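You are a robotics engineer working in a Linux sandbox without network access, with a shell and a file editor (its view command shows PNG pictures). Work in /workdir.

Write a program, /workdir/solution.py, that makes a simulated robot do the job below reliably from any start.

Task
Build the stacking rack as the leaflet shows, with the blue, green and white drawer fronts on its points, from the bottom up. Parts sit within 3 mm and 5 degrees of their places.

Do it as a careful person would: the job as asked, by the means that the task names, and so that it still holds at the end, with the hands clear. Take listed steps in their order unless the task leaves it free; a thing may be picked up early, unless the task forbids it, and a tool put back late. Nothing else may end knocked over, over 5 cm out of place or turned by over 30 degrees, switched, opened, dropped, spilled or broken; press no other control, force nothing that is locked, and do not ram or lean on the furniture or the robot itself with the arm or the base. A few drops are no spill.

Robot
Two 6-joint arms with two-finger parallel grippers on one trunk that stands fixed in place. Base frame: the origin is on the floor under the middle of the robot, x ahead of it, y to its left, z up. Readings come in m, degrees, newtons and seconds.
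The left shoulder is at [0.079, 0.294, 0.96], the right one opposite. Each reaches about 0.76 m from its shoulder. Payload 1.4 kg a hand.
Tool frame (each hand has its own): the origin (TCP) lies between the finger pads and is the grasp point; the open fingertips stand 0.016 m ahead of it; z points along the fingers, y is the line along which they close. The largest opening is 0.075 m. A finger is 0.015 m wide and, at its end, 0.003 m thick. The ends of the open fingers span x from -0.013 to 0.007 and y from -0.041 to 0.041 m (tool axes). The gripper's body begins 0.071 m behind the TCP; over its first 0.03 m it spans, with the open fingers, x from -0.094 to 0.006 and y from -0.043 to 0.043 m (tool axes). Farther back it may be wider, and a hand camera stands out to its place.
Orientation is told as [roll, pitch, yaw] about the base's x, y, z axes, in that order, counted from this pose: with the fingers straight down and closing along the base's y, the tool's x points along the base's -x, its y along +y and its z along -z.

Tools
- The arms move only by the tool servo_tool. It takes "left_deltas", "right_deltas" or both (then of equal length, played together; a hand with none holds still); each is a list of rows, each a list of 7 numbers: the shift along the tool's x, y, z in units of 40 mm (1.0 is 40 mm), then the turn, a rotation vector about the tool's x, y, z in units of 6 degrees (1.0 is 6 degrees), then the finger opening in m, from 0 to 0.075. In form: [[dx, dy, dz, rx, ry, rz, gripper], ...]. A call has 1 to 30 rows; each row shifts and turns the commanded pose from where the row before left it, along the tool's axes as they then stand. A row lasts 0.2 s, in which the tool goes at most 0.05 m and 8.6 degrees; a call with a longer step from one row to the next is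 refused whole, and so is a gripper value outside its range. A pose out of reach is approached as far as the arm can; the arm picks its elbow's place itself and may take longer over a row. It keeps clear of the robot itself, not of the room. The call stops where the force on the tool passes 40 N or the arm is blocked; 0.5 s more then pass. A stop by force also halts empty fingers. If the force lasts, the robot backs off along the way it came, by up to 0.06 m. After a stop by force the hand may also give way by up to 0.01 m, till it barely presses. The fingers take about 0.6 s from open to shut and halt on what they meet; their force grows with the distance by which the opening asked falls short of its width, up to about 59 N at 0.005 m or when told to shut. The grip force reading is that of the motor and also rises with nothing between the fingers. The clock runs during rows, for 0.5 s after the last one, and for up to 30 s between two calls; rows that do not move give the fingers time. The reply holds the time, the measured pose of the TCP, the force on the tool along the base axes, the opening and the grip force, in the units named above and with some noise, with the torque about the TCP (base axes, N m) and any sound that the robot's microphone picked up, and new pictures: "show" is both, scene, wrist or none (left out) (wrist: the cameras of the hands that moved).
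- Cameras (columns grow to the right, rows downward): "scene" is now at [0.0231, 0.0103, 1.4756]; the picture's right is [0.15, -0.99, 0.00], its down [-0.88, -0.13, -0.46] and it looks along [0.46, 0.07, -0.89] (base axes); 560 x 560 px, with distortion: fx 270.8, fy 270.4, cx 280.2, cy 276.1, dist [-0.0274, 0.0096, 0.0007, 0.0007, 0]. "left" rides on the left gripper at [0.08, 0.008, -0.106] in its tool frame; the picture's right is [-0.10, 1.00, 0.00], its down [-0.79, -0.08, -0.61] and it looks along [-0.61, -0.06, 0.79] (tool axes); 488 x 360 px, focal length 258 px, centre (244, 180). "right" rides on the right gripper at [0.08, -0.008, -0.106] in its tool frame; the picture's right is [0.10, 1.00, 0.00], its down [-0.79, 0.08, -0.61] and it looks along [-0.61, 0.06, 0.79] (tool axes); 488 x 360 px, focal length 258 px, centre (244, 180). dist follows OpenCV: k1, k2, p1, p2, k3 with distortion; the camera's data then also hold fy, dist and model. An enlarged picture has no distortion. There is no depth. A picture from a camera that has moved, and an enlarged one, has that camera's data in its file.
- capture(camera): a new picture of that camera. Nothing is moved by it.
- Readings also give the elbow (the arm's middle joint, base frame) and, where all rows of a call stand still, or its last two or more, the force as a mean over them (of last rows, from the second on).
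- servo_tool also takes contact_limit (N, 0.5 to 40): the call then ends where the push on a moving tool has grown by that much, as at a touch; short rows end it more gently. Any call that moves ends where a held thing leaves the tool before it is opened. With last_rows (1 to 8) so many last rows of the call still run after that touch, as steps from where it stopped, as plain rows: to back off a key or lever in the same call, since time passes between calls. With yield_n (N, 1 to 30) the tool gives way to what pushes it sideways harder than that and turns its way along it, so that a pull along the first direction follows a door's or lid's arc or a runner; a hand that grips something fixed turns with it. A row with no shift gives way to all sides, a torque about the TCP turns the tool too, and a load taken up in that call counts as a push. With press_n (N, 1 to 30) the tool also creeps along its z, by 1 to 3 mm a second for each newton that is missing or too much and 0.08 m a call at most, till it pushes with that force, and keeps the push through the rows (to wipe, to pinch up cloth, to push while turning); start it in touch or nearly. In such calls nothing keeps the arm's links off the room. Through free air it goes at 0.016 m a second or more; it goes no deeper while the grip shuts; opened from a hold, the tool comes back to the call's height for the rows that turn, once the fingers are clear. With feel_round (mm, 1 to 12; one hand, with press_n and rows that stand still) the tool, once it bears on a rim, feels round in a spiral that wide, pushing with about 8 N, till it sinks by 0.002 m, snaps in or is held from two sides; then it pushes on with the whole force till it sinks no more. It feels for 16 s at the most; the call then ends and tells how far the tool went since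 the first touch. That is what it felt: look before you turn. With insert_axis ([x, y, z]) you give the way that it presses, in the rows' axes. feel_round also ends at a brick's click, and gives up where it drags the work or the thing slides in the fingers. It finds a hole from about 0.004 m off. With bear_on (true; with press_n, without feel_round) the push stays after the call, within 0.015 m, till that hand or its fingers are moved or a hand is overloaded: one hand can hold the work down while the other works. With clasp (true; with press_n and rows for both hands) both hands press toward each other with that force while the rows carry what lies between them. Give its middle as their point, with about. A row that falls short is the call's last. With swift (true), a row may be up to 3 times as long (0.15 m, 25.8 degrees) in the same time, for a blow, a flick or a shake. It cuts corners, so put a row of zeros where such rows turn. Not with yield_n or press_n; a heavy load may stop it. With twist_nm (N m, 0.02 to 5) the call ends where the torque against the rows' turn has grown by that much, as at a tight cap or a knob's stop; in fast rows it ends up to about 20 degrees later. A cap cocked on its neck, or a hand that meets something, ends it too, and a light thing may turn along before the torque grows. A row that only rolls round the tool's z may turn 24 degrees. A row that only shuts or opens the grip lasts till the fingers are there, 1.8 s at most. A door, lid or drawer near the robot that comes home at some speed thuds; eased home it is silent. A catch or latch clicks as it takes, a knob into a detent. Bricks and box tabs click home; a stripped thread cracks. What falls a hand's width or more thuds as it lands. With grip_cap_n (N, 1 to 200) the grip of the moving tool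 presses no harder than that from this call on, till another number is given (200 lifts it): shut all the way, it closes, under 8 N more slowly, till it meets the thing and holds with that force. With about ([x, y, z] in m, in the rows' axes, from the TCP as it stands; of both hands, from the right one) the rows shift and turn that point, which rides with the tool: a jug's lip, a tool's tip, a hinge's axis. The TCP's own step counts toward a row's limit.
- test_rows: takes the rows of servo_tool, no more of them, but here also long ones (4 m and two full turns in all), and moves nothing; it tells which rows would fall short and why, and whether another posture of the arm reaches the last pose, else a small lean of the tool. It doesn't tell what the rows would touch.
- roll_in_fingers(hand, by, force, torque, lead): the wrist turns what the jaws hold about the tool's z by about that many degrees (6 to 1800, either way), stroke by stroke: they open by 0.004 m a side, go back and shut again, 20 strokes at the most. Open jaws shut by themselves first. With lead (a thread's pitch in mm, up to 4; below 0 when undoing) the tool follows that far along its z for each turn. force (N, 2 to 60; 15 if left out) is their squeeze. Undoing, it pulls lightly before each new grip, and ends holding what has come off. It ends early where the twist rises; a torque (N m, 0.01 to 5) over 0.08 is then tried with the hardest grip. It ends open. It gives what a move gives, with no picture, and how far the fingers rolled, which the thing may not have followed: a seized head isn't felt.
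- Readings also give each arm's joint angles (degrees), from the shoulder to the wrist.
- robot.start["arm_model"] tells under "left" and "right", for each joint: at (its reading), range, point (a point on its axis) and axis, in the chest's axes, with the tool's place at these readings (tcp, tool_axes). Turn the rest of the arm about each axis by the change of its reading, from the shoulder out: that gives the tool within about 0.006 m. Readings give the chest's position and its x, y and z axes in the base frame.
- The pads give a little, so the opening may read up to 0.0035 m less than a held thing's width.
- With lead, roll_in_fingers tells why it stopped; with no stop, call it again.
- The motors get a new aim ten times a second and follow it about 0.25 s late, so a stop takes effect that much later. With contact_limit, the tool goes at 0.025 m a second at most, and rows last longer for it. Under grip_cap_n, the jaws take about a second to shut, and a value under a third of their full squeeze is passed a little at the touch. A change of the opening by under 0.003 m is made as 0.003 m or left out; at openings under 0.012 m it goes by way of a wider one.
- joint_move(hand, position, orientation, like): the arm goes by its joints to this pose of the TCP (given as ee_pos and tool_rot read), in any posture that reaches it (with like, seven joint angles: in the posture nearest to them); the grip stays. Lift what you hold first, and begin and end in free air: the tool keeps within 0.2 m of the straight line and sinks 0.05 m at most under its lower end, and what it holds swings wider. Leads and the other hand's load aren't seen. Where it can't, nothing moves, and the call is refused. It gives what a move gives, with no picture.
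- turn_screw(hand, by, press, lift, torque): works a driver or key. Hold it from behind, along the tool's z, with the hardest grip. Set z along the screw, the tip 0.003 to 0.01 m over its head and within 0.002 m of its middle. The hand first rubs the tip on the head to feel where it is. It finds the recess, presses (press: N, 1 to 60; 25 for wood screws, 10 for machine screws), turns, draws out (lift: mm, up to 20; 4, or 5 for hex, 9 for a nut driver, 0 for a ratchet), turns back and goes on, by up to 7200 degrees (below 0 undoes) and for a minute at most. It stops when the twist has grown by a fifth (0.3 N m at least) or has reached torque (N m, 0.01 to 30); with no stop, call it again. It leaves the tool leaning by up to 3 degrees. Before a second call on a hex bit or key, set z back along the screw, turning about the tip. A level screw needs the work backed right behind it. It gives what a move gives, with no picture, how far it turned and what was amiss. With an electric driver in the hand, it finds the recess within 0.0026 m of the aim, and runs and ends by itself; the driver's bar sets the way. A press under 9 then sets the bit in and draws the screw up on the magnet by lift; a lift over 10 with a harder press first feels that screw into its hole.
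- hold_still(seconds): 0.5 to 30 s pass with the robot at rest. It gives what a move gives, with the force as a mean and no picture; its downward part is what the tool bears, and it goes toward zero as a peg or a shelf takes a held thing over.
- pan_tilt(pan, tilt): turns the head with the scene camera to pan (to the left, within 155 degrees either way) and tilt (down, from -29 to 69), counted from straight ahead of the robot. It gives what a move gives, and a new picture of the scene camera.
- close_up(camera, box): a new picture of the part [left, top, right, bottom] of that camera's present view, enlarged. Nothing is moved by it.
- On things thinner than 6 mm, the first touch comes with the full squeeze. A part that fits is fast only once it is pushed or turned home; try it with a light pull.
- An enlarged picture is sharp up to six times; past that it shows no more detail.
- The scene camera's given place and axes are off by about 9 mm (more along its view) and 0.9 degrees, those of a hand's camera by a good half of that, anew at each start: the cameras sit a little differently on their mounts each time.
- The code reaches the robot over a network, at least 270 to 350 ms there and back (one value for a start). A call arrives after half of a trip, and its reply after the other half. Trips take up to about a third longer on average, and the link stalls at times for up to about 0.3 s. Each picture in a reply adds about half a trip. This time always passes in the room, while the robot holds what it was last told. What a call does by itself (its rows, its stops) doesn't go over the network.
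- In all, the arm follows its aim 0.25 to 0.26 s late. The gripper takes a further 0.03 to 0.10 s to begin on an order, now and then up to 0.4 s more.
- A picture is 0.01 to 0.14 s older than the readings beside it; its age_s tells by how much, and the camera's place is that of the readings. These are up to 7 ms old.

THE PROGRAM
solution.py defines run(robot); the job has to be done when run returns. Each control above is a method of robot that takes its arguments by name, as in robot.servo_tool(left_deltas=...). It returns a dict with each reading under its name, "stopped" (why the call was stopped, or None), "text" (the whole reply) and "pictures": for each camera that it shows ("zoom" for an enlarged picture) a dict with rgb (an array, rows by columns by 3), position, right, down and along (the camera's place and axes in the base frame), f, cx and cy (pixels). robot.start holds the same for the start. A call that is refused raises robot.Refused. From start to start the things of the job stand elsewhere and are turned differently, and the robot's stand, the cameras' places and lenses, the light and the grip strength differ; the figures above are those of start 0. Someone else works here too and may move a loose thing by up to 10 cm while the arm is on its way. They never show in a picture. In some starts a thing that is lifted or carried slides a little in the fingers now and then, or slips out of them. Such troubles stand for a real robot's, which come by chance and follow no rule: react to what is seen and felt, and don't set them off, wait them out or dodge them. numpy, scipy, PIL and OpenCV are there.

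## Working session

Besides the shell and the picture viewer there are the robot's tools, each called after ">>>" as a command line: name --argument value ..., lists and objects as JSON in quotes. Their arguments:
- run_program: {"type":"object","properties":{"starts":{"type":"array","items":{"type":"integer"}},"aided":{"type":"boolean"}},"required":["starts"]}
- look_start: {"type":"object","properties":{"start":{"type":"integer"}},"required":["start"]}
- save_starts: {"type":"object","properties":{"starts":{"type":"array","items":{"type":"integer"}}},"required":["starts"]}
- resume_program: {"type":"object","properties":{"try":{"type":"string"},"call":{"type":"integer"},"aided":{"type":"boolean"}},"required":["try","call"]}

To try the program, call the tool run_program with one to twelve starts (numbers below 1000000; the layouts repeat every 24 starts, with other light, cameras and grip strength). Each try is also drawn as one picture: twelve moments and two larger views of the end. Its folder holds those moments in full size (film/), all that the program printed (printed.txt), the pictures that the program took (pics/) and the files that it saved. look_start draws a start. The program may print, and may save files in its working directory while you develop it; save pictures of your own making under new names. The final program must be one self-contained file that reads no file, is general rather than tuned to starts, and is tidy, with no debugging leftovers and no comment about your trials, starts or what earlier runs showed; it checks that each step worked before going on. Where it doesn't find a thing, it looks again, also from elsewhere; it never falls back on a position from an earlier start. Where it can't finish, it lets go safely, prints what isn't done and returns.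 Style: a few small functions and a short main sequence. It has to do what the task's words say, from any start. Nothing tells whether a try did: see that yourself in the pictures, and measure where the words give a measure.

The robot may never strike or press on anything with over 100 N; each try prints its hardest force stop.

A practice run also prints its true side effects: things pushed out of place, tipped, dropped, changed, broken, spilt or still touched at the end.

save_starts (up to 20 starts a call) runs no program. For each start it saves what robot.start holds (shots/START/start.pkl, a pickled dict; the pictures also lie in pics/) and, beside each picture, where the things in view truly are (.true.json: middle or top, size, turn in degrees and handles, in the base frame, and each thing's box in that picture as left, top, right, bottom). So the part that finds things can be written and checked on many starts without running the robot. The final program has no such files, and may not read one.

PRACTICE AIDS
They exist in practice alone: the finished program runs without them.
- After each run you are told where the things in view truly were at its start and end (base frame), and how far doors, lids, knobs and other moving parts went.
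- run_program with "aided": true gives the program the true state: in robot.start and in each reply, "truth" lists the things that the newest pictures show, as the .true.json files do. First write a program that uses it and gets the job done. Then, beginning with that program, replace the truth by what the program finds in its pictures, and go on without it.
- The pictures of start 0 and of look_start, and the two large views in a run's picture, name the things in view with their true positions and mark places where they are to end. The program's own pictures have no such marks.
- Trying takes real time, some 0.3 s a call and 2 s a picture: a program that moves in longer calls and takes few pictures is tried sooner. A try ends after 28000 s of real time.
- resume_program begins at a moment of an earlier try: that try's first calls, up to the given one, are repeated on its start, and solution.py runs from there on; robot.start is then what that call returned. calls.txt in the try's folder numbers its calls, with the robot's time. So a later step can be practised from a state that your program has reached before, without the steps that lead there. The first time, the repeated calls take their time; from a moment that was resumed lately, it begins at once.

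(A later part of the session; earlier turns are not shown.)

```bash
cd /workdir/src; cat f_*.py g_*.py
```

```text
# ---------------------------------------------------------------- finding things from above

WOOD, STEEL = (0.55, -0.07, 0.05), (0.55, -0.47, -0.01)
UNPLACED = spread(20, 20, 0.1, 0.05, 0.05, 5)
# Tint against the table (light, red over blue, green); length, width and height of that face; poses.
LOOKS = {
    'blue front': [((-0.05, -0.89, -0.03), (240, 90, 18), [np.eye(4)])],
    'green front': [((0.52, -0.38, 0.10), (240, 90, 18), [np.eye(4)])],
    'white front': [((0.90, -0.42, 0.01), (240, 90, 18), [np.eye(4)])],
    'base': [(WOOD, (230, 176, 20), [np.eye(4)])],
    'tie': [((0.28, 0.40, -0.16), (200, 25, 12), [np.eye(4)])],
    'rail': [(WOOD, (158, 26, 12), [np.eye(4)])],
    'post': [(STEEL, (20, 20, 62), [np.eye(4)]),
             (STEEL, (62, 18, 14), [shift(z=11 * MM) @ turn(1, way * np.pi / 2) @ shift(z=-31 * MM) for way in (-1, 1)])],
}


def top_view(view, height):
    """The picture laid on a level plane, as tints against the table; NaN outside the picture."""
    local = apply(invert(view.camera.pose()), np.dstack([GRID, np.full(GRID.shape[:2], height)]).reshape(-1, 3))
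    pixels = view.project(local).reshape(GRID.shape).astype(np.float32)
    light = np.log(cv2.remap(cv2.GaussianBlur(view.rgb, (0, 0), 0.8), pixels, None, cv2.INTER_LINEAR) + np.float32(1))
    tints = light @ np.array([[1 / 3, 1, -0.5], [1 / 3, 0, 1], [1 / 3, -1, -0.5]], np.float32)
    tints[~view.shows(pixels)] = np.nan
    middle = tints[(np.abs(GRID - [0.55, 0.15]) < [0.25, 0.55]).all(-1)]
    return tints - np.nanmedian(middle[middle[:, 1] >= np.nanpercentile(middle[:, 1], 25)], 0)


def likeness(tints, tint):
    """How near the tints are to a part's; steel varies much in brightness."""
    tolerance = np.float32([0.36 if tint is STEEL else 0.22, 0.16, 0.06])
    return np.nan_to_num(np.exp(-norm((tints - np.float32(tint)) / tolerance) ** 4 / 4))


def patches(likely, length, width):
    """Places and headings at which a patch of that size stands out, the clearest first."""
    half = np.array([length, width]) * MM / 2 / CELL
    steps = np.arange(-int(norm(half + 3)), int(norm(half + 3)) + 1)
    offsets = np.stack(np.meshgrid(steps, steps, indexing='ij'), -1)
    best, headings = np.zeros_like(likely), np.zeros_like(likely)
    for heading in np.arange(0, 180, 4 if length > width else 180) * DEG:
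        beyond = np.abs(offsets @ turn(2, heading)[:2, :2]) - half
        beyond = beyond.max(-1) if length > width else norm(offsets) - half[0]
        inside, rim = beyond < 0, (beyond > 0.8) & (beyond < 3)
        score = cv2.filter2D(likely, -1, (inside / inside.sum() - rim / rim.sum()).astype(np.float32))
        headings[score > best] = heading
        best = np.maximum(best, score)
    while best.max() > 0.3:
        cell = np.unravel_index(best.argmax(), best.shape)
        place = shift(*GRID[cell]) @ turn(2, headings[cell])
        yield place
        best[(np.abs((GRID - GRID[cell]) @ place[:2, :2]) < np.maximum(half * CELL * 0.8, 0.012)).all(-1)] = 0


def sightings(world, view, name, balls=NO_BALLS, level=0.0):
    """Poses at which unknown parts of that name lie at that level: found by colour, confirmed by their edges."""
    shape, floor = SHAPES[name.split()[-1]], world.table.pose() @ shift(z=level)
    for tint, (length, width, height), rests in LOOKS[name]:
        likely = likeness(top_view(view, floor[2, 3] + height * MM), tint) * (world.inland > 0) * (world.leeway > 0.03)
        for place in itertools.islice(patches(likely, length, width), 24):
            solids, place = world.solids(), floor @ place
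            foot, face = apply(place, np.outer([4, height], Z) * MM)
            if solids.distance(foot, 0.1) > 0 and not solids.hide(view.camera.pose()[:3, 3], face[None])[0]:
                share, pose = max((try_pose(world, view, shape, place, rest, balls) for rest in rests), key=lambda fit: fit[0])
                if share > 0.65:
                    yield pose


def try_pose(world, view, shape, place, rest, balls):
    """How well the shape fits at about that place, and where exactly."""
    pose = place @ rest
    outline = view.outline(shape, pose, Solids([(shape, pose), *map(Part.placed, world.known())]), balls)
    if len(outline[0]) < 30:
        return 0.0, pose
    from_place, from_table = adjoint(invert(rest)), adjoint(invert(pose) @ world.table.pose())
    cov = from_place @ spread(4, 4, 0.1, 0.05, 0.05, 3) @ from_place.T
    share, step = view.fit(pose, *outline, cov + from_table @ world.relation(view, world.table)[1] @ from_table.T, cov)[:2]
    step = adjoint(rest) @ step
    return share, place @ shift(*step[:2]) @ turn(2, step[5]) @ rest


def detect(world, view, names, balls=NO_BALLS):
    """Seeks the missing parts of those names on the table."""
    for name in names:
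        missing = sorted((part for part in world.missing() if part.name == name), key=lambda part: bool(part.step))
        for part, pose in zip(missing, sightings(world, view, name, balls)):
            part.attach(world.table, pose, UNPLACED, upright(pose))
            part.found, part.step, part.misses = True, None, 0
            world.align(view, part, view.outline(*part.placed(), world.solids(), balls), near=True)


def detect_rack(world, view):
    """Seeks a rack that is no longer in its place, by its topmost plate."""
    base = world.base
    rack = [base, *(part for part in world.known() if part.parent is base)]
    plate = max((part for part in rack if part.kind in ('base', 'front')), key=lambda part: part.pose()[2, 3])
    lift = invert(base.pose()) @ plate.pose()
    for part in rack:
        part.found = False
    for pose in itertools.islice(sightings(world, view, plate.name, level=lift[2, 3]), 1):
        pose = pose @ turn(2, np.pi * (pose[:, 0] @ plate.pose()[:, 0] < 0)) @ shift(z=-lift[2, 3])
        base.attach(world.table, pose, UNPLACED / 100, pose)
    for part in rack:
        part.found = True


def first_line(mask):
    """The straight line on which most rows of the mask begin."""
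    rows = np.flatnonzero(mask.any(1))[::3]
    return np.poly1d(siegelslopes(mask[rows].argmax(1), rows)[:2])


def map_table(world, view):
    """Maps how far each spot is from the table's edges and from tall things that are not parts."""
    top = world.table.pose()[2, 3]
    light, red, green = np.moveaxis(np.nan_to_num(top_view(view, top), nan=9), -1, 0)
    bare = (np.abs(light + 0.1) < 0.45) & (np.abs(red) < 0.2) & (np.abs(green) < 0.08)
    points = np.dstack([GRID, np.full(GRID.shape[:2], top + MM)]).reshape(-1, 3)
    covered = world.solids().hide(view.camera.pose()[:3, 3], points).reshape(bare.shape)
    usual = bare | (cv2.dilate(covered.astype(np.uint8), np.ones((7, 7))) > 0)
    wide = cv2.morphologyEx(cv2.medianBlur(usual.astype(np.uint8), 5), cv2.MORPH_OPEN, np.ones((25, 25)))
    labels = cv2.connectedComponents(wide)[1]
    wide = labels == np.bincount(labels[covered], minlength=1).argmax()
    rows = slice(cells(np.array([0.7, 0]))[0])
    row, column = np.indices(wide.shape)
    table = ((row > first_line(wide.T)(column)) & (column > first_line(wide[rows])(row))
             & (column[:, ::-1] > first_line(wide[rows, ::-1])(row))).astype(np.uint8)
    strange = cv2.morphologyEx(cv2.medianBlur(table & ~usual, 5), cv2.MORPH_OPEN, np.ones((13, 13)))
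    world.inland = cv2.distanceTransform(table, cv2.DIST_L2, 5) * CELL
    world.leeway = cv2.distanceTransform(1 - strange, cv2.DIST_L2, 5).clip(0, 100) * CELL


def mosaic(robot, camera, columns, rows, width, height):
    """One sharp picture, pieced together from enlarged pictures of the boxes at those columns and rows."""
    tiles = [robot.close_up(camera=camera, box=[u, v, u + width, v + height])['pictures']['zoom']
             for v in rows for u in columns]
    f, middle = tiles[1]['f'], np.array([900.0, 600.0])
    rgb = np.zeros((1200, 1800, 3), np.uint8)
    for tile in tiles:
        scale = f / tile['f']
        warp = np.c_[scale * np.eye(2), middle - 0.5 - scale * (np.array([tile['cx'], tile['cy']]) - 0.5)]
        cv2.warpAffine(tile['rgb'], warp, rgb.shape[1::-1], rgb, cv2.INTER_LINEAR, cv2.BORDER_TRANSPARENT)
    return dict(tiles[1], rgb=rgb, cx=middle[0], cy=middle[1])


def camera_pose(picture):
    pose = shift(*picture['position'])
    pose[:3, :3] = Rotation.from_matrix(np.stack([picture[key] for key in ('right', 'down', 'along')], 1)).as_matrix()
    return pose


# ---------------------------------------------------------------- the arms

STIFFNESS = np.array([80, 80, 80, 10, 10, 10.0])            # N m a radian
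SHAKE = np.outer([0.8, -0.62, 0.46, -0.32, 0.2, -0.1, 0], [1, 0, 0, 0, 1, 1]) * DEG  # frees joints from friction
DRIFT = np.diag((np.array([0.15, 0.15, 0.2, 0.25, 0.25, 0.25]) * DEG) ** 2)
LEANS = np.arange(-40, 20) * DEG
CRUISE = 0.11                                               # over the table; clears a standing post
WEIGHTS = {'front': 2.6, 'post': 0.6, 'rail': 0.25, 'tie': 0.3, 'base': 0.0}  # N


def ball_row(a, b, radius):
    """Balls that fill the space between two centres (mm)."""
    count = 1 + int(np.ceil(norm(np.subtract(b, a)) / (1.4 * radius)))
    return np.c_[np.linspace(a, b, count), np.full(count, radius)] * MM


FINGER = np.concatenate([ball_row((6.5 - r, r, z), (back + r, r, z), r) for z, back, r in (
    (14.3, -6.5, 1.7), (10.5, -10, 2.2), (5.5, -14, 2.9), (-1, -19, 3.7), (-9, -26, 4.9), (-19, -36, 6.5),
    (-32, -52, 9.5), (-50, -92, 14))])
HAND = np.concatenate([*(ball_row((-6, y, -77), (-85, y, -77), 14) for y in (-33, -11, 11, 33)),
                       ball_row((-44, 0, -110), (-44, 0, -175), 30), ball_row((-85, -15, -97), (-85, 15, -97), 15),
                       ball_row((-5, 0, -122), (65, 0, -122), 9), ball_row((86, -8, -122), (86, 8, -122), 15)])
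LINKS = {2: ball_row((0, 0, 0), (0, 0, 252), 38),
         3: np.r_[ball_row((-45, 0, 74), (-80, 0, 74), 32), ball_row((-45, 0, 30), (-45, 0, 30), 35)]}


def place_balls(poses, balls):
    centres = apply(poses, balls[:, :3])
    return np.concatenate([centres, np.broadcast_to(balls[:, 3:], centres.shape[:-1] + (1,))], -1)


def hand_balls(opening):
    finger = FINGER + [0, opening / 2, 0, 0]
    return np.r_[finger, finger * [1, -1, 1, 1], HAND]


class Arm:
    """One arm: where its tool truly is, and how to bring it somewhere.

    Joint angles are those of the readings; poses are true ones.
    """

    def __init__(self, robot, world, side):
        self.robot, self.world, self.side, self.held = robot, world, side, None
        belief, start = world.belief, robot.start
        self.linkage = Linkage(start['arm_model'][side], np.array(start['chest position']))
        self.root = Frame(belief, None, np.eye(4), spread(2, 2, 2, 0.1, 0.1, 0.1))
        self.offset, self.drift = Angles(belief, np.eye(6) * (2.5 * DEG) ** 2), Angles(belief, DRIFT)
        self.aim = self.reading(start)
        self.q, self.width = self.linkage.inverse(self.aim), start[side + '_grip_width']
        self.opening, self.lag = self.width, np.zeros(6)
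        mount = invert(self.aim) @ camera_pose(start['pictures'][side])
        self.camera = Frame(belief, self, mount, spread(4, 4, 5, 0.7, 0.7, 0.7))
        self.home = np.array([90 if side == 'left' else -90, 0, 80, 80, 0, 0]) * DEG

    def reading(self, reply):
        pose = shift(*reply[self.side + '_ee_pos'])
        pose[:3, :3] = Rotation.from_euler('xyz', reply[self.side + '_tool_rot'], degrees=True).as_matrix()
        return pose @ turn(1, np.pi)

    def true(self, q):
        return q + self.offset.value + self.drift.value

    def pose(self, q=None):
        return self.root.pose() @ self.linkage.forward(self.true(self.q if q is None else q))

    def jacobian(self):
        out = self.root.jacobian()
        out[:, self.offset.slot] = out[:, self.drift.slot] = adjoint(self.root.pose()) @ self.linkage.screws(self.true(self.q))
        return out

    def joints(self, poses):
        return self.linkage.inverse(invert(self.root.pose()) @ poses) - self.true(0)

    def room(self, q):
        """The angle that is left to the nearest joint limit, or to a nearly straight elbow."""
        straight = np.minimum(q, self.true(q))[..., 2] - self.linkage.bend - 10 * DEG
        return np.minimum(np.minimum(q - self.linkage.low, self.linkage.high - q).min(-1), straight)

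    def allowed(self, q, margin):
        return np.clip(q, self.linkage.low + margin + 8 * DEG * np.eye(6)[2], self.linkage.high - margin)

    def nearest(self, poses):
        """Joint angles for poses in free air; to reach them, the tool leans about its TCP as little as will do."""
        x, y, z = np.moveaxis(poses[..., None, :3, 3], -1, 0)
        pivots = shift(x, y, z) @ turn(2, np.arctan2(y - self.linkage.hub[1], x - self.linkage.hub[0]))
        q = self.joints(pivots @ turn(1, LEANS) @ invert(pivots) @ poses[..., None, :, :])
        best = (np.abs(LEANS) + 8 * np.maximum(2 * DEG - self.room(q), 0)).argmin(-1)
        return self.allowed(np.take_along_axis(q, best[..., None, None], -2)[..., 0, :], 2 * DEG)

    def balls(self, q, opening, load=NO_BALLS):
        """The space that the arm takes up, with a load that is given in the tool's axes."""
        frames = [self.root.pose() @ frame for frame in self.linkage.frames(self.true(q))]
        return np.concatenate([place_balls(frames[-1], np.r_[hand_balls(opening), load]),
                               *(place_balls(frames[link], balls) for link, balls in LINKS.items())], -2)

    def space(self, q, opening):
        """The arm's balls, each with a margin that grows with its distance from the fingers."""
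        balls = self.balls(q, opening)
        far = norm(balls[..., :3] - self.pose(q)[..., None, :3, 3])
        balls[..., 3] += np.clip(0.06 * far - 2 * MM, 0, 0.012)
        return balls

    def droop(self, q):
        """How far the held part's weight bends each joint."""
        if not self.held:
            return np.zeros(6)
        force, centre = WEIGHTS[self.held.kind] * Z, (self.pose(q) @ self.held.local)[:3, 3]
        return self.linkage.screws(self.true(q)).T @ np.r_[force, np.cross(centre, force)] / STIFFNESS

    def drive(self, path, opening=None, rest=1, show=False):
        """Follows joint angles row by row, making up for lag and load. Gives the reply."""
        self.opening = np.clip(self.opening if opening is None else opening, 0, 0.075)
        rows = []
        for q in path:
            if self.room(q) < -20 * DEG:
                raise Trouble(f'the way leads out of the {self.side} arm\'s reach')
            aim = self.linkage.forward(self.allowed(q + self.lag + self.droop(q), 0.3 * DEG))
            while norm(to_step(invert(self.aim) @ aim)) > 1e-6:
                step = to_step(invert(self.aim) @ aim)
                step /= np.ceil(max(norm(step[:3]) / 0.048, norm(step[3:]) / (8.3 * DEG)))
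                rows.append([*(step[:3] / 0.04), *(step[3:] / (6 * DEG)), self.opening])
                self.aim = self.aim @ from_step(step)
        rows += [[0, 0, 0, 0, 0, 0, self.opening]] * max(rest, not rows)
        for first in range(0, len(rows), 30):
            deltas = {self.side + '_deltas': np.array(rows[first:first + 30], float).tolist()}
            reply = self.robot.servo_tool(**deltas, show='wrist' if show and first + 30 >= len(rows) else 'none')
            self.sense(reply)
            if reply['stopped']:
                self.regain(reply)
                raise Trouble(f"the {self.side} arm was stopped: {reply['stopped']}")
        self.world.brush(place_balls(self.pose(), hand_balls(self.width)))
        return reply

    def sense(self, reply):
        q = self.linkage.inverse(self.reading(reply))
        keep = np.exp(-np.abs(q - self.q).max() / (30 * DEG) - 0.01)
        self.drift.value *= keep
        self.world.belief.loosen(self.drift, (1 - keep ** 2) * DRIFT, keep)
        self.q, self.width = q, reply[self.side + '_grip_width']

    def regain(self, reply):
        """After a stop the robot's aim is unknown, so it is set to where the tool stands."""
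        self.aim = self.reading(reply)
        with contextlib.suppress(self.robot.Refused):
            self.sense(self.robot.joint_move(hand=self.side, position=reply[self.side + '_ee_pos'],
                                             orientation=reply[self.side + '_tool_rot'],
                                             like=reply[self.side + '_joint angles']))

    def line(self, goal, step):
        """Joint angles that take the tool straight to the goal."""
        start = self.pose()
        way = to_step(invert(start) @ goal)
        count = int(np.ceil(max(norm(way[:3]) / step, norm(way[3:]) / (4 * DEG), 1e-6)))
        return self.joints(np.array([start @ from_step(way * (i + 1) / count) for i in range(count)]))

    def sweep(self, a, b, step=0.035):
        """Joint angles that lead evenly from one posture to another."""
        poses = self.linkage.forward(np.linspace(a, b, 6))
        steps = np.array([to_step(invert(one) @ other) for one, other in zip(poses, poses[1:])])
        count = int(np.ceil(5 * max(norm(steps[:, :3]).max(), 0.3 * norm(steps[:, 3:]).max(), 1e-6) / step))
        return np.linspace(a, b, count + 1)[1:]

    def route(self, goal, opening):
        """A path to the goal's joint angles that keeps clear of everything."""
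        solids, load = self.world.solids(self.held), NO_BALLS
        if self.held:
            load = apply(self.held.local, self.held.shape.edges[::3, :3])
            load = np.c_[load, np.full(len(load), MM)]
        ends = self.pose(np.array([self.q, goal]))[:, :3, 3]

        @functools.cache
        def tightest(a, b):
            path = self.sweep(a, b, 0.015)
            away = norm(self.pose(path)[:, None, :3, 3] - ends).min(1)
            gaps = self.world.clearance(self.balls(path, opening, load), solids).min(1)
            return gaps[gaps < 0.35 * away - 2 * MM].min(initial=np.inf)

        def stations(q):
            out = turn(2, q[0])[:3, 0]
            moves = np.array([up * Z - back * out for up in (0, 0.03, 0.06, 0.1, 0.15, 0.21) for back in (0, 0.06, 0.14)])
            found = np.r_[[q], self.nearest(shift(*moves[1:].T) @ self.pose(q))]
            balls = self.balls(found, opening, load)
            low = np.maximum(self.world.table.pose()[2, 3] + CRUISE - (balls[..., 2] - balls[..., 3]).min(1), 0)
            return zip(norm(moves) + 5 * low * (norm(ends[0, :2] - ends[1, :2]) > 0.06), found)

        pairs = sorted(itertools.product(stations(self.q), stations(goal)), key=lambda pair: pair[0][0] + pair[1][0])
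        for gap, ((_, a), (_, b)) in itertools.product((0.022, 0.01, 0.003, -0.003), pairs):
            if all(tightest(tuple(one), tuple(other)) > gap for one, other in ((self.q, a), (b, goal), (a, b))):
                return np.concatenate([self.sweep(self.q, a), self.sweep(a, b), self.sweep(b, goal)])
        raise Trouble(f'the {self.side} arm has no clear path')

    def travel(self, goal, opening=None, show=False):
        widest = max(self.width, opening or 0)
        return self.drive(self.route(goal, widest), opening, rest=2, show=show)

    def hover(self, goal, learning):
        """Comes down on the goal from just above it, and learns by how much the joints lag."""
        down = self.joints(shift(z=np.linspace(8 * MM, 0, len(SHAKE))) @ goal)
        reply = self.drive(np.r_[self.line(shift(z=8 * MM) @ goal, 0.025), down + SHAKE], show=True)
        self.lag = np.clip(self.lag + learning * (down[-1] - self.q), -3 * DEG, 3 * DEG)
        return reply

    def plumb(self, goal, start, end, step, show=False):
        """Moves upright between two heights over the goal."""
        heights = np.linspace(start, end, 1 + int(np.ceil(abs(end - start) / step)))[1:]
        return self.drive(self.joints(shift(z=heights) @ goal), show=show)

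    def rise(self, height):
        """Goes straight up, slowly at first, as far as the joints allow."""
        heights = np.r_[3, 6, 10, 15, 21, 28, np.arange(40, 200, 15)] * MM
        return self.drive(self.nearest(shift(z=heights[heights <= height + MM]) @ self.pose()), rest=2, show=True)

    def grip(self, opening, show=False):
        return self.drive([], opening, rest=3, show=show)

    def fingers(self):
        """The balls of the hand that can be in its camera's view."""
        return place_balls(self.pose(), hand_balls(self.width)[:2 * len(FINGER) + 24])

    def look(self, reply, doubts=(), limit=0.5):
        """Brings the world up to date with the hand camera's picture in the reply."""
        return self.world.observe(View(reply['pictures'][self.side], self.camera), self.fingers(), doubts, limit)
```

```bash
cd /workdir/src; cat h_*.py i_*.py
```

```text
# ---------------------------------------------------------------- grips

GAPE = 14 * MM      # how much wider than a part the fingers open
ASIDE = 4.0         # the cost of having to put a part aside; an easy grip costs about 0.3


class Grips:
    """Ways to hold a kind of part, as tool poses in its axes.

    A grip may come in askew, from its entry pose; the jaws then swing the part square.
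    """

    def __init__(self, kind, symmetry, rows):
        self.shape, self.turns = SHAPES[kind], turn(2, np.arange(symmetry) * 2 * np.pi / symmetry)
        own = Solids([(self.shape, np.eye(4))])
        rows = [row for row in rows if (own.distance(apply(row[0], HAND[:, :3]), 0.05) > HAND[:, 3] + 5 * MM).all()]
        self.poses, self.swings, self.widths, self.spans, self.costs = (np.array(column) for column in zip(*rows))
        self.entries = self.swings[:, -1] @ self.poses


def grip_row(x, y, floor, heading, pitch, width, cost=0.0, by_tip=False, skew=0, back=0):
    """A grip at (x, y) with the fingertips at the floor's height, or drawn back from there along the fingers.

    With by_tip the fingertips are at (x, y), and not the TCP.
    """
    tool = turn(1, np.pi - pitch * DEG)
    tips = apply(tool, np.array([[6.5, 0, 16], [-5, 0, 16], [0, 0, 16]]))
    lead = by_tip * tips[0 if pitch > 15 else 2, 0]
    pose = shift(x * MM, y * MM, (floor - tips[:, 2].min()) * MM) @ turn(2, heading * DEG) @ shift(-lead * MM) @ tool
    swing = shift(x * MM) @ turn(2, np.linspace(0, skew, 4) * DEG) @ shift(-x * MM)
    span = width / np.cos(skew * DEG) + 30 * abs(np.tan(skew * DEG))
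    return pose @ shift(z=-back * MM), swing, width * MM, span * MM, cost + 0.6 * ((pitch - 15) / 40) ** 2 + abs(skew) / 30


PITCHES = (-40, -25, -10, 0, 10, 18, 26, 34, 42, 48, 54)
GRIPS = {
    'base': Grips('base', 2, [grip_row(x, y, 24, heading, pitch, 10) for x, y in PINS[:2]
                              for heading in range(0, 360, 20) for pitch in (0, 15, 30, 42, 50)]),
    'rail': Grips('rail', 2, [*(grip_row(x, 0, 3, 0, pitch, 26, (x / 50) ** 2, True)
                                for x in (-68, -45, -20, 0, 20, 45) for pitch in PITCHES),
                              *(grip_row(x, 0, 3, 0, pitch, 26, (x / 50) ** 2, True, skew)
                                for x in (-58, -30, 0) for pitch in PITCHES[5:-1] for skew in (-35, -20, 20, 35))]),
    'tie': Grips('tie', 2, [grip_row(x, 0, 6.5, 0, pitch, 25, ((x + 32) / 25) ** 2 + (pitch / 45) ** 2, True)
                            for x in (-70, -45, -32, -12, 12) for pitch in PITCHES]),
    'post': Grips('post', 24, [*(grip_row(0, 0, 35, 0, pitch, 22) for pitch in PITCHES),
                               *(grip_row(0, 0, 35, 0, pitch, 22, 1.5, back=11) for pitch in (-42, -36, 54, 60))]),
    'front': Grips('front', 2, [grip_row(0, 0, 22, heading, pitch, 22, abs(np.cos(heading * DEG)) ** 0.5 * (pitch / 32) ** 2)
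                                for heading in range(0, 180, 15) for pitch in PITCHES[2:]]),
}
RAKES = Grips('tie', 2, [grip_row(-72, 0, 3, 0, pitch, 25, 0, True) for pitch in PITCHES[5:]])
PRESSES = Grips('tie', 2, [grip_row(x, 0, 12, heading, pitch, 0, abs(x) / 30, True)
                           for x in (0, -20) for heading in range(0, 180, 30) for pitch in PITCHES[3:-1]])


class Scene:
    """What has to be kept clear of: fixed things, and parts that can be put aside at a cost."""

    def __init__(self, world, fixed, movable=()):
        self.world, self.placed, self.fixed = world, fixed, Solids(fixed)
        self.movable = {part: Solids([part.placed()]) for part in movable}

    def gaps(self, balls):
        return {part: solids.distance(balls[..., :3], 0.07) - balls[..., 3] for part, solids in self.movable.items()}

    def blockers(self, balls):
        return [part for part, gaps in self.gaps(balls).items() if gaps.min() <= 0]

    def arm_cost(self, balls):
        """A cost for each set of balls that grows as things come near; infinite if a fixed thing is in the way."""
        def nearness(gaps):
            cost = 12 * (balls[..., 3] * np.clip(1 - gaps / (16 * MM), 0, 1) ** 3).sum(-1)
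            return np.where(gaps.min(-1) > 0, np.minimum(cost, ASIDE - 1), np.inf)

        return (nearness(self.world.clearance(balls, self.fixed))
                + sum(np.minimum(nearness(gaps), ASIDE) for gaps in self.gaps(balls).values()))

    def ground_cost(self, balls):
        """The same for a part that slides over the table."""
        edge = np.minimum(self.world.inland[cells(balls)], self.world.leeway[cells(balls)])
        free = (np.minimum(edge, self.fixed.distance(balls[..., :3], 0.07)) > balls[..., 3]).all(-1)
        return np.where(free, 0, np.inf) + sum(ASIDE * (gaps.min(-1) <= 0) for gaps in self.gaps(balls).values())


def ground(shape, poses, margin):
    """Balls that cover the ground under a run of poses."""
    balls = place_balls(poses, shape.ground + [0, 0, 0, margin])
    return balls.reshape(balls.shape[:-3] + (-1, 4))


def posture_cost(arm, tools, rise):
    """Joint angles for the tool poses, and a cost that grows near the limits, there or the rise higher."""
    q = arm.joints(tools)
    room = np.minimum(arm.room(q), arm.room(arm.joints(shift(z=rise) @ tools)) + 2 * DEG)
    return q, np.where(room > 4 * DEG, 2 * np.exp(-np.abs(room) / (6 * DEG)), np.inf)


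def grip_costs(arms, grips, pose, scene=None, taking=False, useful=None, rise=0.02, gape=GAPE):
    """How awkward each arm, turn of the part and grip is at the pose; infinite where it can't be."""
    poses = pose[..., None, :, :] @ grips.turns
    costs = np.full(pose.shape[:-2] + (len(arms), len(grips.turns), len(grips.poses)), np.inf)
    for i, arm in enumerate(arms):
        chosen = np.flatnonzero(np.isfinite(grips.costs if useful is None else useful[i]))
        tools = poses[..., None, :, :] @ (grips.entries if taking else grips.poses)[chosen]
        q, cost = posture_cost(arm, tools, rise)
        openings = (grips.spans if taking else grips.widths)[chosen] + gape
        for opening in np.unique(openings) if scene else ():
            these = np.isfinite(cost) & (openings == opening)
            if these.any():
                cost[these] += scene.arm_cost(arm.space(q[these], opening))
        costs[..., i, :, :][..., chosen] = cost + taking * grips.costs[chosen]
    askew = grips.spans > grips.widths
    if scene and taking and askew.any():
        costs[..., askew] += scene.ground_cost(ground(grips.shape, poses[:, None, None] @ grips.swings[askew, 1:], 5 * MM))
    return costs


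def cheapest(costs):
    return np.unravel_index(np.argmin(costs), costs.shape)


# ---------------------------------------------------------------- the leaflet

class Descent:
    """How a part is lowered onto a seat (mm).

    It is lined up above the seat to within a tolerance, let go at the drop's height after a push beyond it,
    and has arrived if it is lower than a limit and nearer than the slack.
    """

    def __init__(self, above, tolerance, push, limit, slack=9.0, drop=0, gape=GAPE):
        self.above, self.tolerance, self.push, self.limit = above * MM, tolerance * MM, push * MM, limit * MM
        self.slack, self.drop, self.gape = slack * MM, drop * MM, gape
        self.rise = self.above - self.drop + 8 * MM


DESCENTS = {'rail': Descent(34, 1.4, 2.5, 22), 'post': Descent(22, 1.4, 2.5, 10), 'front': Descent(7, 1.3, 4, 4, slack=2),
            'tie': Descent(22, 1.2, 3.5, 13, drop=11, gape=-5 * MM),
            'table': Descent(12, 4, 5, 7), 'hook': Descent(12, 2, 2.5, 3)}


class Step:
    """One part's seat in the base's axes, and the part that is in it."""

    def __init__(self, name, x, y, z, heading=0):
        self.name, self.kind = name, name.split()[-1]
        self.seat, self.descent = shift(x * MM, y * MM, z * MM) @ turn(2, heading * DEG), DESCENTS[self.kind]
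        self.part, self.tries = None, 0

    def done(self):
        return bool(self.part and self.part.step is self)


def leaflet():
    """The steps in the leaflet's order, in groups whose own order is free.

    A front is also in the group after it, since the fingers may shift it then.
    """
    groups = []
    for name, z in zip(FRONTS, (20, 94, 168)):
        front = Step(name, 0, 0, z + 22)
        groups += [[Step('rail', x, 0, z, 90) for x in (-85, 85)], [front],
                   [front, *(Step('post', x, y, z + 12) for x, y in PINS)]]
    groups[-1][1:] = [Step('tie', 0, y, 180) for y in (-64, 64)]
    return groups


# ---------------------------------------------------------------- plans

class Hold:
    """One arm and one grip: the cheapest in a table of costs by arm, turn of the part and grip."""

    def __init__(self, arms, grips, costs):
        self.side, twist, self.row = cheapest(costs)
        self.arm, self.grips, self.cost = arms[self.side], grips, costs.min()
        self.turn, self.width, self.span = grips.turns[twist], grips.widths[self.row], grips.spans[self.row]
        self.pose, self.entry = self.turn @ grips.poses[self.row], self.turn @ grips.entries[self.row]

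    def only(self, costs):
        """The table with nothing left in it but this arm and grip."""
        kept = np.full_like(costs, np.inf)
        kept[self.side, :, self.row] = costs[self.side, :, self.row]
        return kept

    def space(self, poses, gape=GAPE):
        """What the arm takes up when it holds the part at the poses."""
        return self.arm.space(self.arm.joints(poses @ self.pose), self.width + gape).reshape(-1, 4)

    def entry_space(self, pose):
        """What the arm and the swinging part take up as the part is gripped."""
        swing = ground(self.grips.shape, pose @ self.turn @ self.grips.swings[self.row, 1:], 5 * MM)
        return np.r_[self.arm.space(self.arm.joints(pose @ self.entry), self.span + GAPE),
                     swing if self.span > self.width else NO_BALLS]


def free_spots(world, shape, solids, avoid, random):
    """Poses on the table that are clear of the solids and of the balls to avoid, and the gap around each."""
    x, y, heading = random.uniform((0.2, -0.7, 0), (0.7, 0.95, np.pi), (8000, 3)).T
    spots = world.table.pose() @ shift(x, y) @ turn(2, heading)
    balls = place_balls(spots, shape.ground)
    edge = np.minimum(world.inland[cells(balls)], world.leeway[cells(balls)]) - 10 * MM
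    gaps = (np.minimum(edge, solids.distance(balls[..., :3], 0.07)) - balls[..., 3]).min(1)
    top = world.table.pose()[2, 3] + shape.edges[:, 2].max()
    for ball in avoid[avoid[:, 2] - avoid[:, 3] < top + 10 * MM]:
        near = np.flatnonzero((gaps > 0) & (norm(spots[:, :2, 3] - ball[:2]) < 0.2))
        across = np.maximum(norm(balls[near, :, :2] - ball[:2]) - balls[near, :, 3], 0).min(1)
        gaps[near] = np.minimum(gaps[near], np.hypot(across, max(ball[2] - top, 0)) - ball[3] + 4 * MM)
    kept = np.flatnonzero(gaps > 12 * MM)[:500]
    return spots[kept], gaps[kept]


def trail(pose, point, ways, slowness):
    """Poses through which a part swings into line as it is pulled along each way by one of its points."""
    ways = ways[..., None, :] * np.linspace(0, 1, 9)[:, None]
    first = bearing(-pose[:3, :2] @ point) - bearing(-ways[..., -1:, :])
    lag = np.tan(first / 2)
    angles = 2 * (np.arctan(lag * np.exp(-norm(ways) / slowness)) - np.arctan(lag))
    return shift(ways[..., 0], ways[..., 1]) @ pose @ shift(*point) @ turn(2, angles) @ shift(*-point)


def hook_pose(rail, point, heading):
    """A tie's pose, sloping down along the heading, with its far hole on the rail's point."""
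    return upright(rail @ shift(*point, 16 * MM)) @ turn(2, heading) @ turn(1, 10 * DEG) @ shift(-85 * MM)


# ---------------------------------------------------------------- taking and putting

NUDGED = spread(6, 6, 0.2, 0.1, 0.1, 4)
SLID = spread(6, 1.5, 6, 2, 7, 3)
RESTING = spread(1.5, 1.5, 0.1, 0.05, 0.05, 1.5)
UNSURE = spread(1, 1, 3, 1.5, 1.5, 0.7)
RAISED = spread(0.5, 0.5, 6, 2, 2, 0.3)
PINNED = spread(0.35, 0.35, 0.2, 0.15, 0.15, 0.2)
DRAGGED = spread(12, 12, 0.1, 0.05, 0.05, 8)
FEELERS = np.array([[0, 0], [0, 0], [2.5, 0], [-2.5, 0], [0, 2], [0, -2]]) * MM   # ahead and aside, try by try


def approach(arm, tool, height, opening=None):
    """Travels to a place well above the tool pose, and takes a picture there."""
    return arm.travel(arm.nearest(shift(z=height) @ tool), opening, show=True)


def check_place(arm, reply, part, doubt=NUDGED):
    """Looks at a part that is not held, and at everything else in sight."""
    if arm.look(reply, {part: part.doubt(doubt)}).get(part, 0) < 0.5:
        part.misses += 2
        raise Trouble(f'the {part.name} is not where it was expected')


def check_hold(arm, reply, target=None):
    """Looks at the held part, which may have slid, and at the part that it is to go onto."""
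    part = arm.held
    arm.world.belief.loosen(part, part.carry(spread(0.4, 0.1, 0.4, 0.1, 0.3, 0.15), arm.pose()))
    shares = arm.look(reply, {part: part.carry(SLID, arm.pose())})
    if shares.get(part, 0) < 0.45 or arm.width < 3 * MM:
        raise Trouble(f'the {part.name} has slipped')
    below = [share for other, share in shares.items() if target in (other, other.parent)]
    if isinstance(target, Part) and (not below or np.mean(below) < 0.5):
        target.misses += 2
        raise Trouble(f'the {target.name} is not where it was expected')


def reach_for(arm, part, entry, opening, tolerance=1.8 * MM):
    """Brings the fingers down to the entry pose on the part."""
    def miss():
        return (arm.pose() - part.pose() @ entry)[:3, 3]

    check_place(arm, approach(arm, part.pose() @ entry, 0.07, opening), part)
    for learning in (1.0, 0.6, 0.5, 0.5):
        check_place(arm, arm.hover(shift(z=0.022) @ part.pose() @ entry, learning), part)
        if norm(miss()[:2]) < tolerance and abs(miss()[2] - 0.022) < 3 * MM:
            break
    arm.plumb(part.pose() @ entry, 0.022, 0, 6 * MM)
    if miss()[2] > 1.5 * MM:
        arm.plumb(part.pose() @ entry, 0, -min(miss()[2], 5 * MM), 0.01)


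def clasp(hold, part):
    """Shuts the fingers on the part. Gives its pose in the tool's axes."""
    arm = hold.arm
    reach_for(arm, part, hold.entry, hold.span + GAPE)
    sits = invert(arm.pose()) @ part.pose() @ hold.entry @ invert(hold.pose)
    sits[1, 3] = invert(hold.pose)[1, 3]
    arm.grip(0.0)
    if not hold.width - 5 * MM < arm.width < hold.width + 3 * MM:
        arm.grip(hold.span + GAPE)
        raise Trouble(f'the fingers missed the {part.name}')
    return sits


def take(hold, part):
    """Grips the part, lifts it, and checks how it sits in the fingers."""
    arm, sits = hold.arm, clasp(hold, part)
    part.attach(arm, arm.pose() @ sits, spread(2, 0.7, 2, 1, 1.5, 1.5), arm.pose())
    arm.held = part
    check_hold(arm, arm.rise(0.04))


def misfit(part, seat):
    """How far the part's ends are from the seat: sideways, and in height."""
    half = 0.8 * part.shape.solids[0, 3]
    ends = np.array([[-half, 0, 0], [half, 0, 0]])
    misses = apply(part.pose(), ends) - apply(seat, ends)
    return norm(misses[:, :2]).max(), misses[:, 2].max()


def best_turn(arm, seat, descent):
    """Of the held part's equal poses at the seat, the one that suits the arm best."""
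    part, world = arm.held, arm.world
    turns = GRIPS[part.kind].turns
    tools = shift(z=descent.drop) @ seat @ turns @ invert(part.local)
    q = arm.joints(tools)
    room = np.minimum(arm.room(q), arm.room(arm.joints(shift(z=descent.above - descent.drop) @ tools)) + 2 * DEG)
    costs = np.where(room > -2 * DEG, np.exp(-np.maximum(room, -2 * DEG) / (4 * DEG)) * 2, np.inf)
    gaps = world.clearance(arm.balls(q, arm.width + descent.gape), world.solids(part))
    costs += np.where(gaps.min(1) > -2.5 * MM, np.exp(-np.maximum(gaps, 0) / (6 * MM)).mean(1) * 30, np.inf)
    if not np.isfinite(costs.min()):
        raise Trouble(f'the {part.name} cannot be brought to its place as it is held')
    return turns[costs.argmin()]


def line_up(arm, frame, seat, descent):
    """Holds the part right above the seat, by sight."""
    for learning in (1.0, 0.6, 0.5, 0.4, 0.4, 0.4):
        goal = frame.pose() @ seat @ invert(arm.held.local)
        check_hold(arm, arm.hover(shift(z=descent.above) @ goal, learning))
        aside, height = misfit(arm.held, frame.pose() @ seat)
        if aside < descent.tolerance and abs(height - descent.above) < 3 * MM:
            return


def put(arm, frame, seat, descent):
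    """Lowers the held part onto a seat that is given in the frame's axes. Gives the seat as it was met.

    Before each try it is held off to the outside, where the camera can see the pins.
    """
    part = arm.held
    seat = seat @ best_turn(arm, frame.pose() @ seat, descent)
    outside = shift(*0.025 * unit(seat[:3, 3] * (X + Y)) * (frame is arm.world.base))
    for ahead, aside in FEELERS:
        check_hold(arm, approach(arm, frame.pose() @ outside @ seat @ invert(part.local), descent.above + 0.03), frame)
        across = unit(arm.pose()[:3, 1] * (X + Y))
        aim = shift(*(ahead * np.cross(across, Z) + aside * across) @ frame.pose()[:3, :3]) @ seat
        line_up(arm, frame, aim, descent)
        goal = frame.pose() @ aim @ invert(part.local)
        check_hold(arm, arm.plumb(goal, descent.above, descent.drop - descent.push, 3 * MM, show=True))
        aside, height = misfit(part, frame.pose() @ seat)
        if aside < descent.slack and height < descent.limit:
            return seat
        check_hold(arm, arm.rise(descent.above - height + 0.01))
        arm.world.belief.loosen(frame, spread(1, 1, 0, 0, 0, 0.5) * isinstance(frame, Part))
    raise Trouble(f'the {part.name} does not go home')


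def release(arm, frame, seat, cov, gape=GAPE):
    """Opens the fingers, draws them up, and looks for the part at the seat."""
    part = arm.held
    arm.grip(arm.width + max(gape + 2 * MM, 3.5 * MM))
    arm.held = None
    part.attach(frame, frame.pose() @ seat, cov, upright(frame.pose() @ seat))
    check_place(arm, arm.rise(0.055), part, 4 * cov)


def set_down(arm, spot):
    """Puts the held part on the table."""
    table = arm.world.table
    release(arm, table, put(arm, table, invert(table.pose()) @ spot, DESCENTS['table']), RESTING)


def let_go(arm):
    """Lowers the held part onto whatever is under it, and opens the fingers."""
    part = arm.held
    points = apply(shift(z=-np.arange(0, 0.4, 4 * MM)) @ part.pose(), part.shape.edges[:, :3])
    gaps = np.minimum(points[..., 2] - arm.world.table.pose()[2, 3], arm.world.solids(part).distance(points, 0.07))
    depths = np.arange((gaps.min(1) < 0).argmax() + 1) * 4 * MM
    with contextlib.suppress(Trouble):
        arm.drive(arm.nearest(shift(z=-depths) @ arm.pose()))
    arm.grip(arm.width + GAPE)
    arm.held, part.found = None, False
    arm.rise(0.055)


def press(hold, part, seat):
    """Pushes a part that hangs on its pins down to the seat, with shut fingers."""
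    arm = hold.arm
    reach_for(arm, part, hold.entry, 0.0)
    arm.plumb(part.pose() @ hold.entry, 0, -misfit(part, seat)[1] - 12 * MM, 4 * MM)
    part.attach(part.parent, seat, UNSURE, seat)
    arm.rise(0.01)
    check_place(arm, arm.rise(0.055), part, 4 * UNSURE)


def drag(hold, part, poses):
    """Slides the part over the table. The joints give under the load, so the aim leads by as much."""
    arm, table = hold.arm, hold.arm.world.table
    tools = poses @ invert(poses[0]) @ part.pose()
    sits = clasp(hold, part)
    way = arm.joints(tools @ invert(sits))
    count = 1 + int(norm((poses[-1] - poses[0])[:3, 3]) / 0.05)
    path = np.concatenate([way[:1], *(np.linspace(a, b, count + 1)[1:] for a, b in zip(way, way[1:])), way[[-1, -1]]])
    try:
        for a, b in zip(path, path[1:]):
            arm.drive(np.linspace(a, b, 3)[1:])
            arm.lag = np.clip(0.93 * arm.lag + 0.7 * (b - arm.q), -8 * DEG, 8 * DEG)
    finally:
        arm.lag = np.zeros(6)
        arm.drive([arm.q])
        pose = arm.pose() @ sits
        pose = table.pose() @ shift(*pose[:2, 3]) @ turn(2, bearing(pose[:, 0]))
        part.attach(table, pose, DRAGGED, pose)
        arm.grip(hold.span + 2 * GAPE)
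    arm.rise(0.1)
    part.misses = 2


def pull(arm, rail, point, heading, way):
    """Hooks the held tie over one of the rail's points, and pulls the rail along the way."""
    table = arm.world.table
    hook = put(arm, rail, invert(rail.pose()) @ hook_pose(rail.pose(), point, heading), DESCENTS['hook'])
    tool = shift(z=-2.5 * MM) @ rail.pose() @ hook @ invert(arm.held.local)
    end = trail(rail.pose(), point, way, 0.16)[-1]
    arm.drive(arm.joints(shift(*np.outer(way, np.linspace(0, 1, 2 + int(norm(way) / (6 * MM))))) @ tool))
    rail.attach(table, end, spread(4, 4, 0.1, 0.05, 0.05, 15), upright(end @ shift(*point)))
    check_place(arm, arm.rise(0.055), rail)
```

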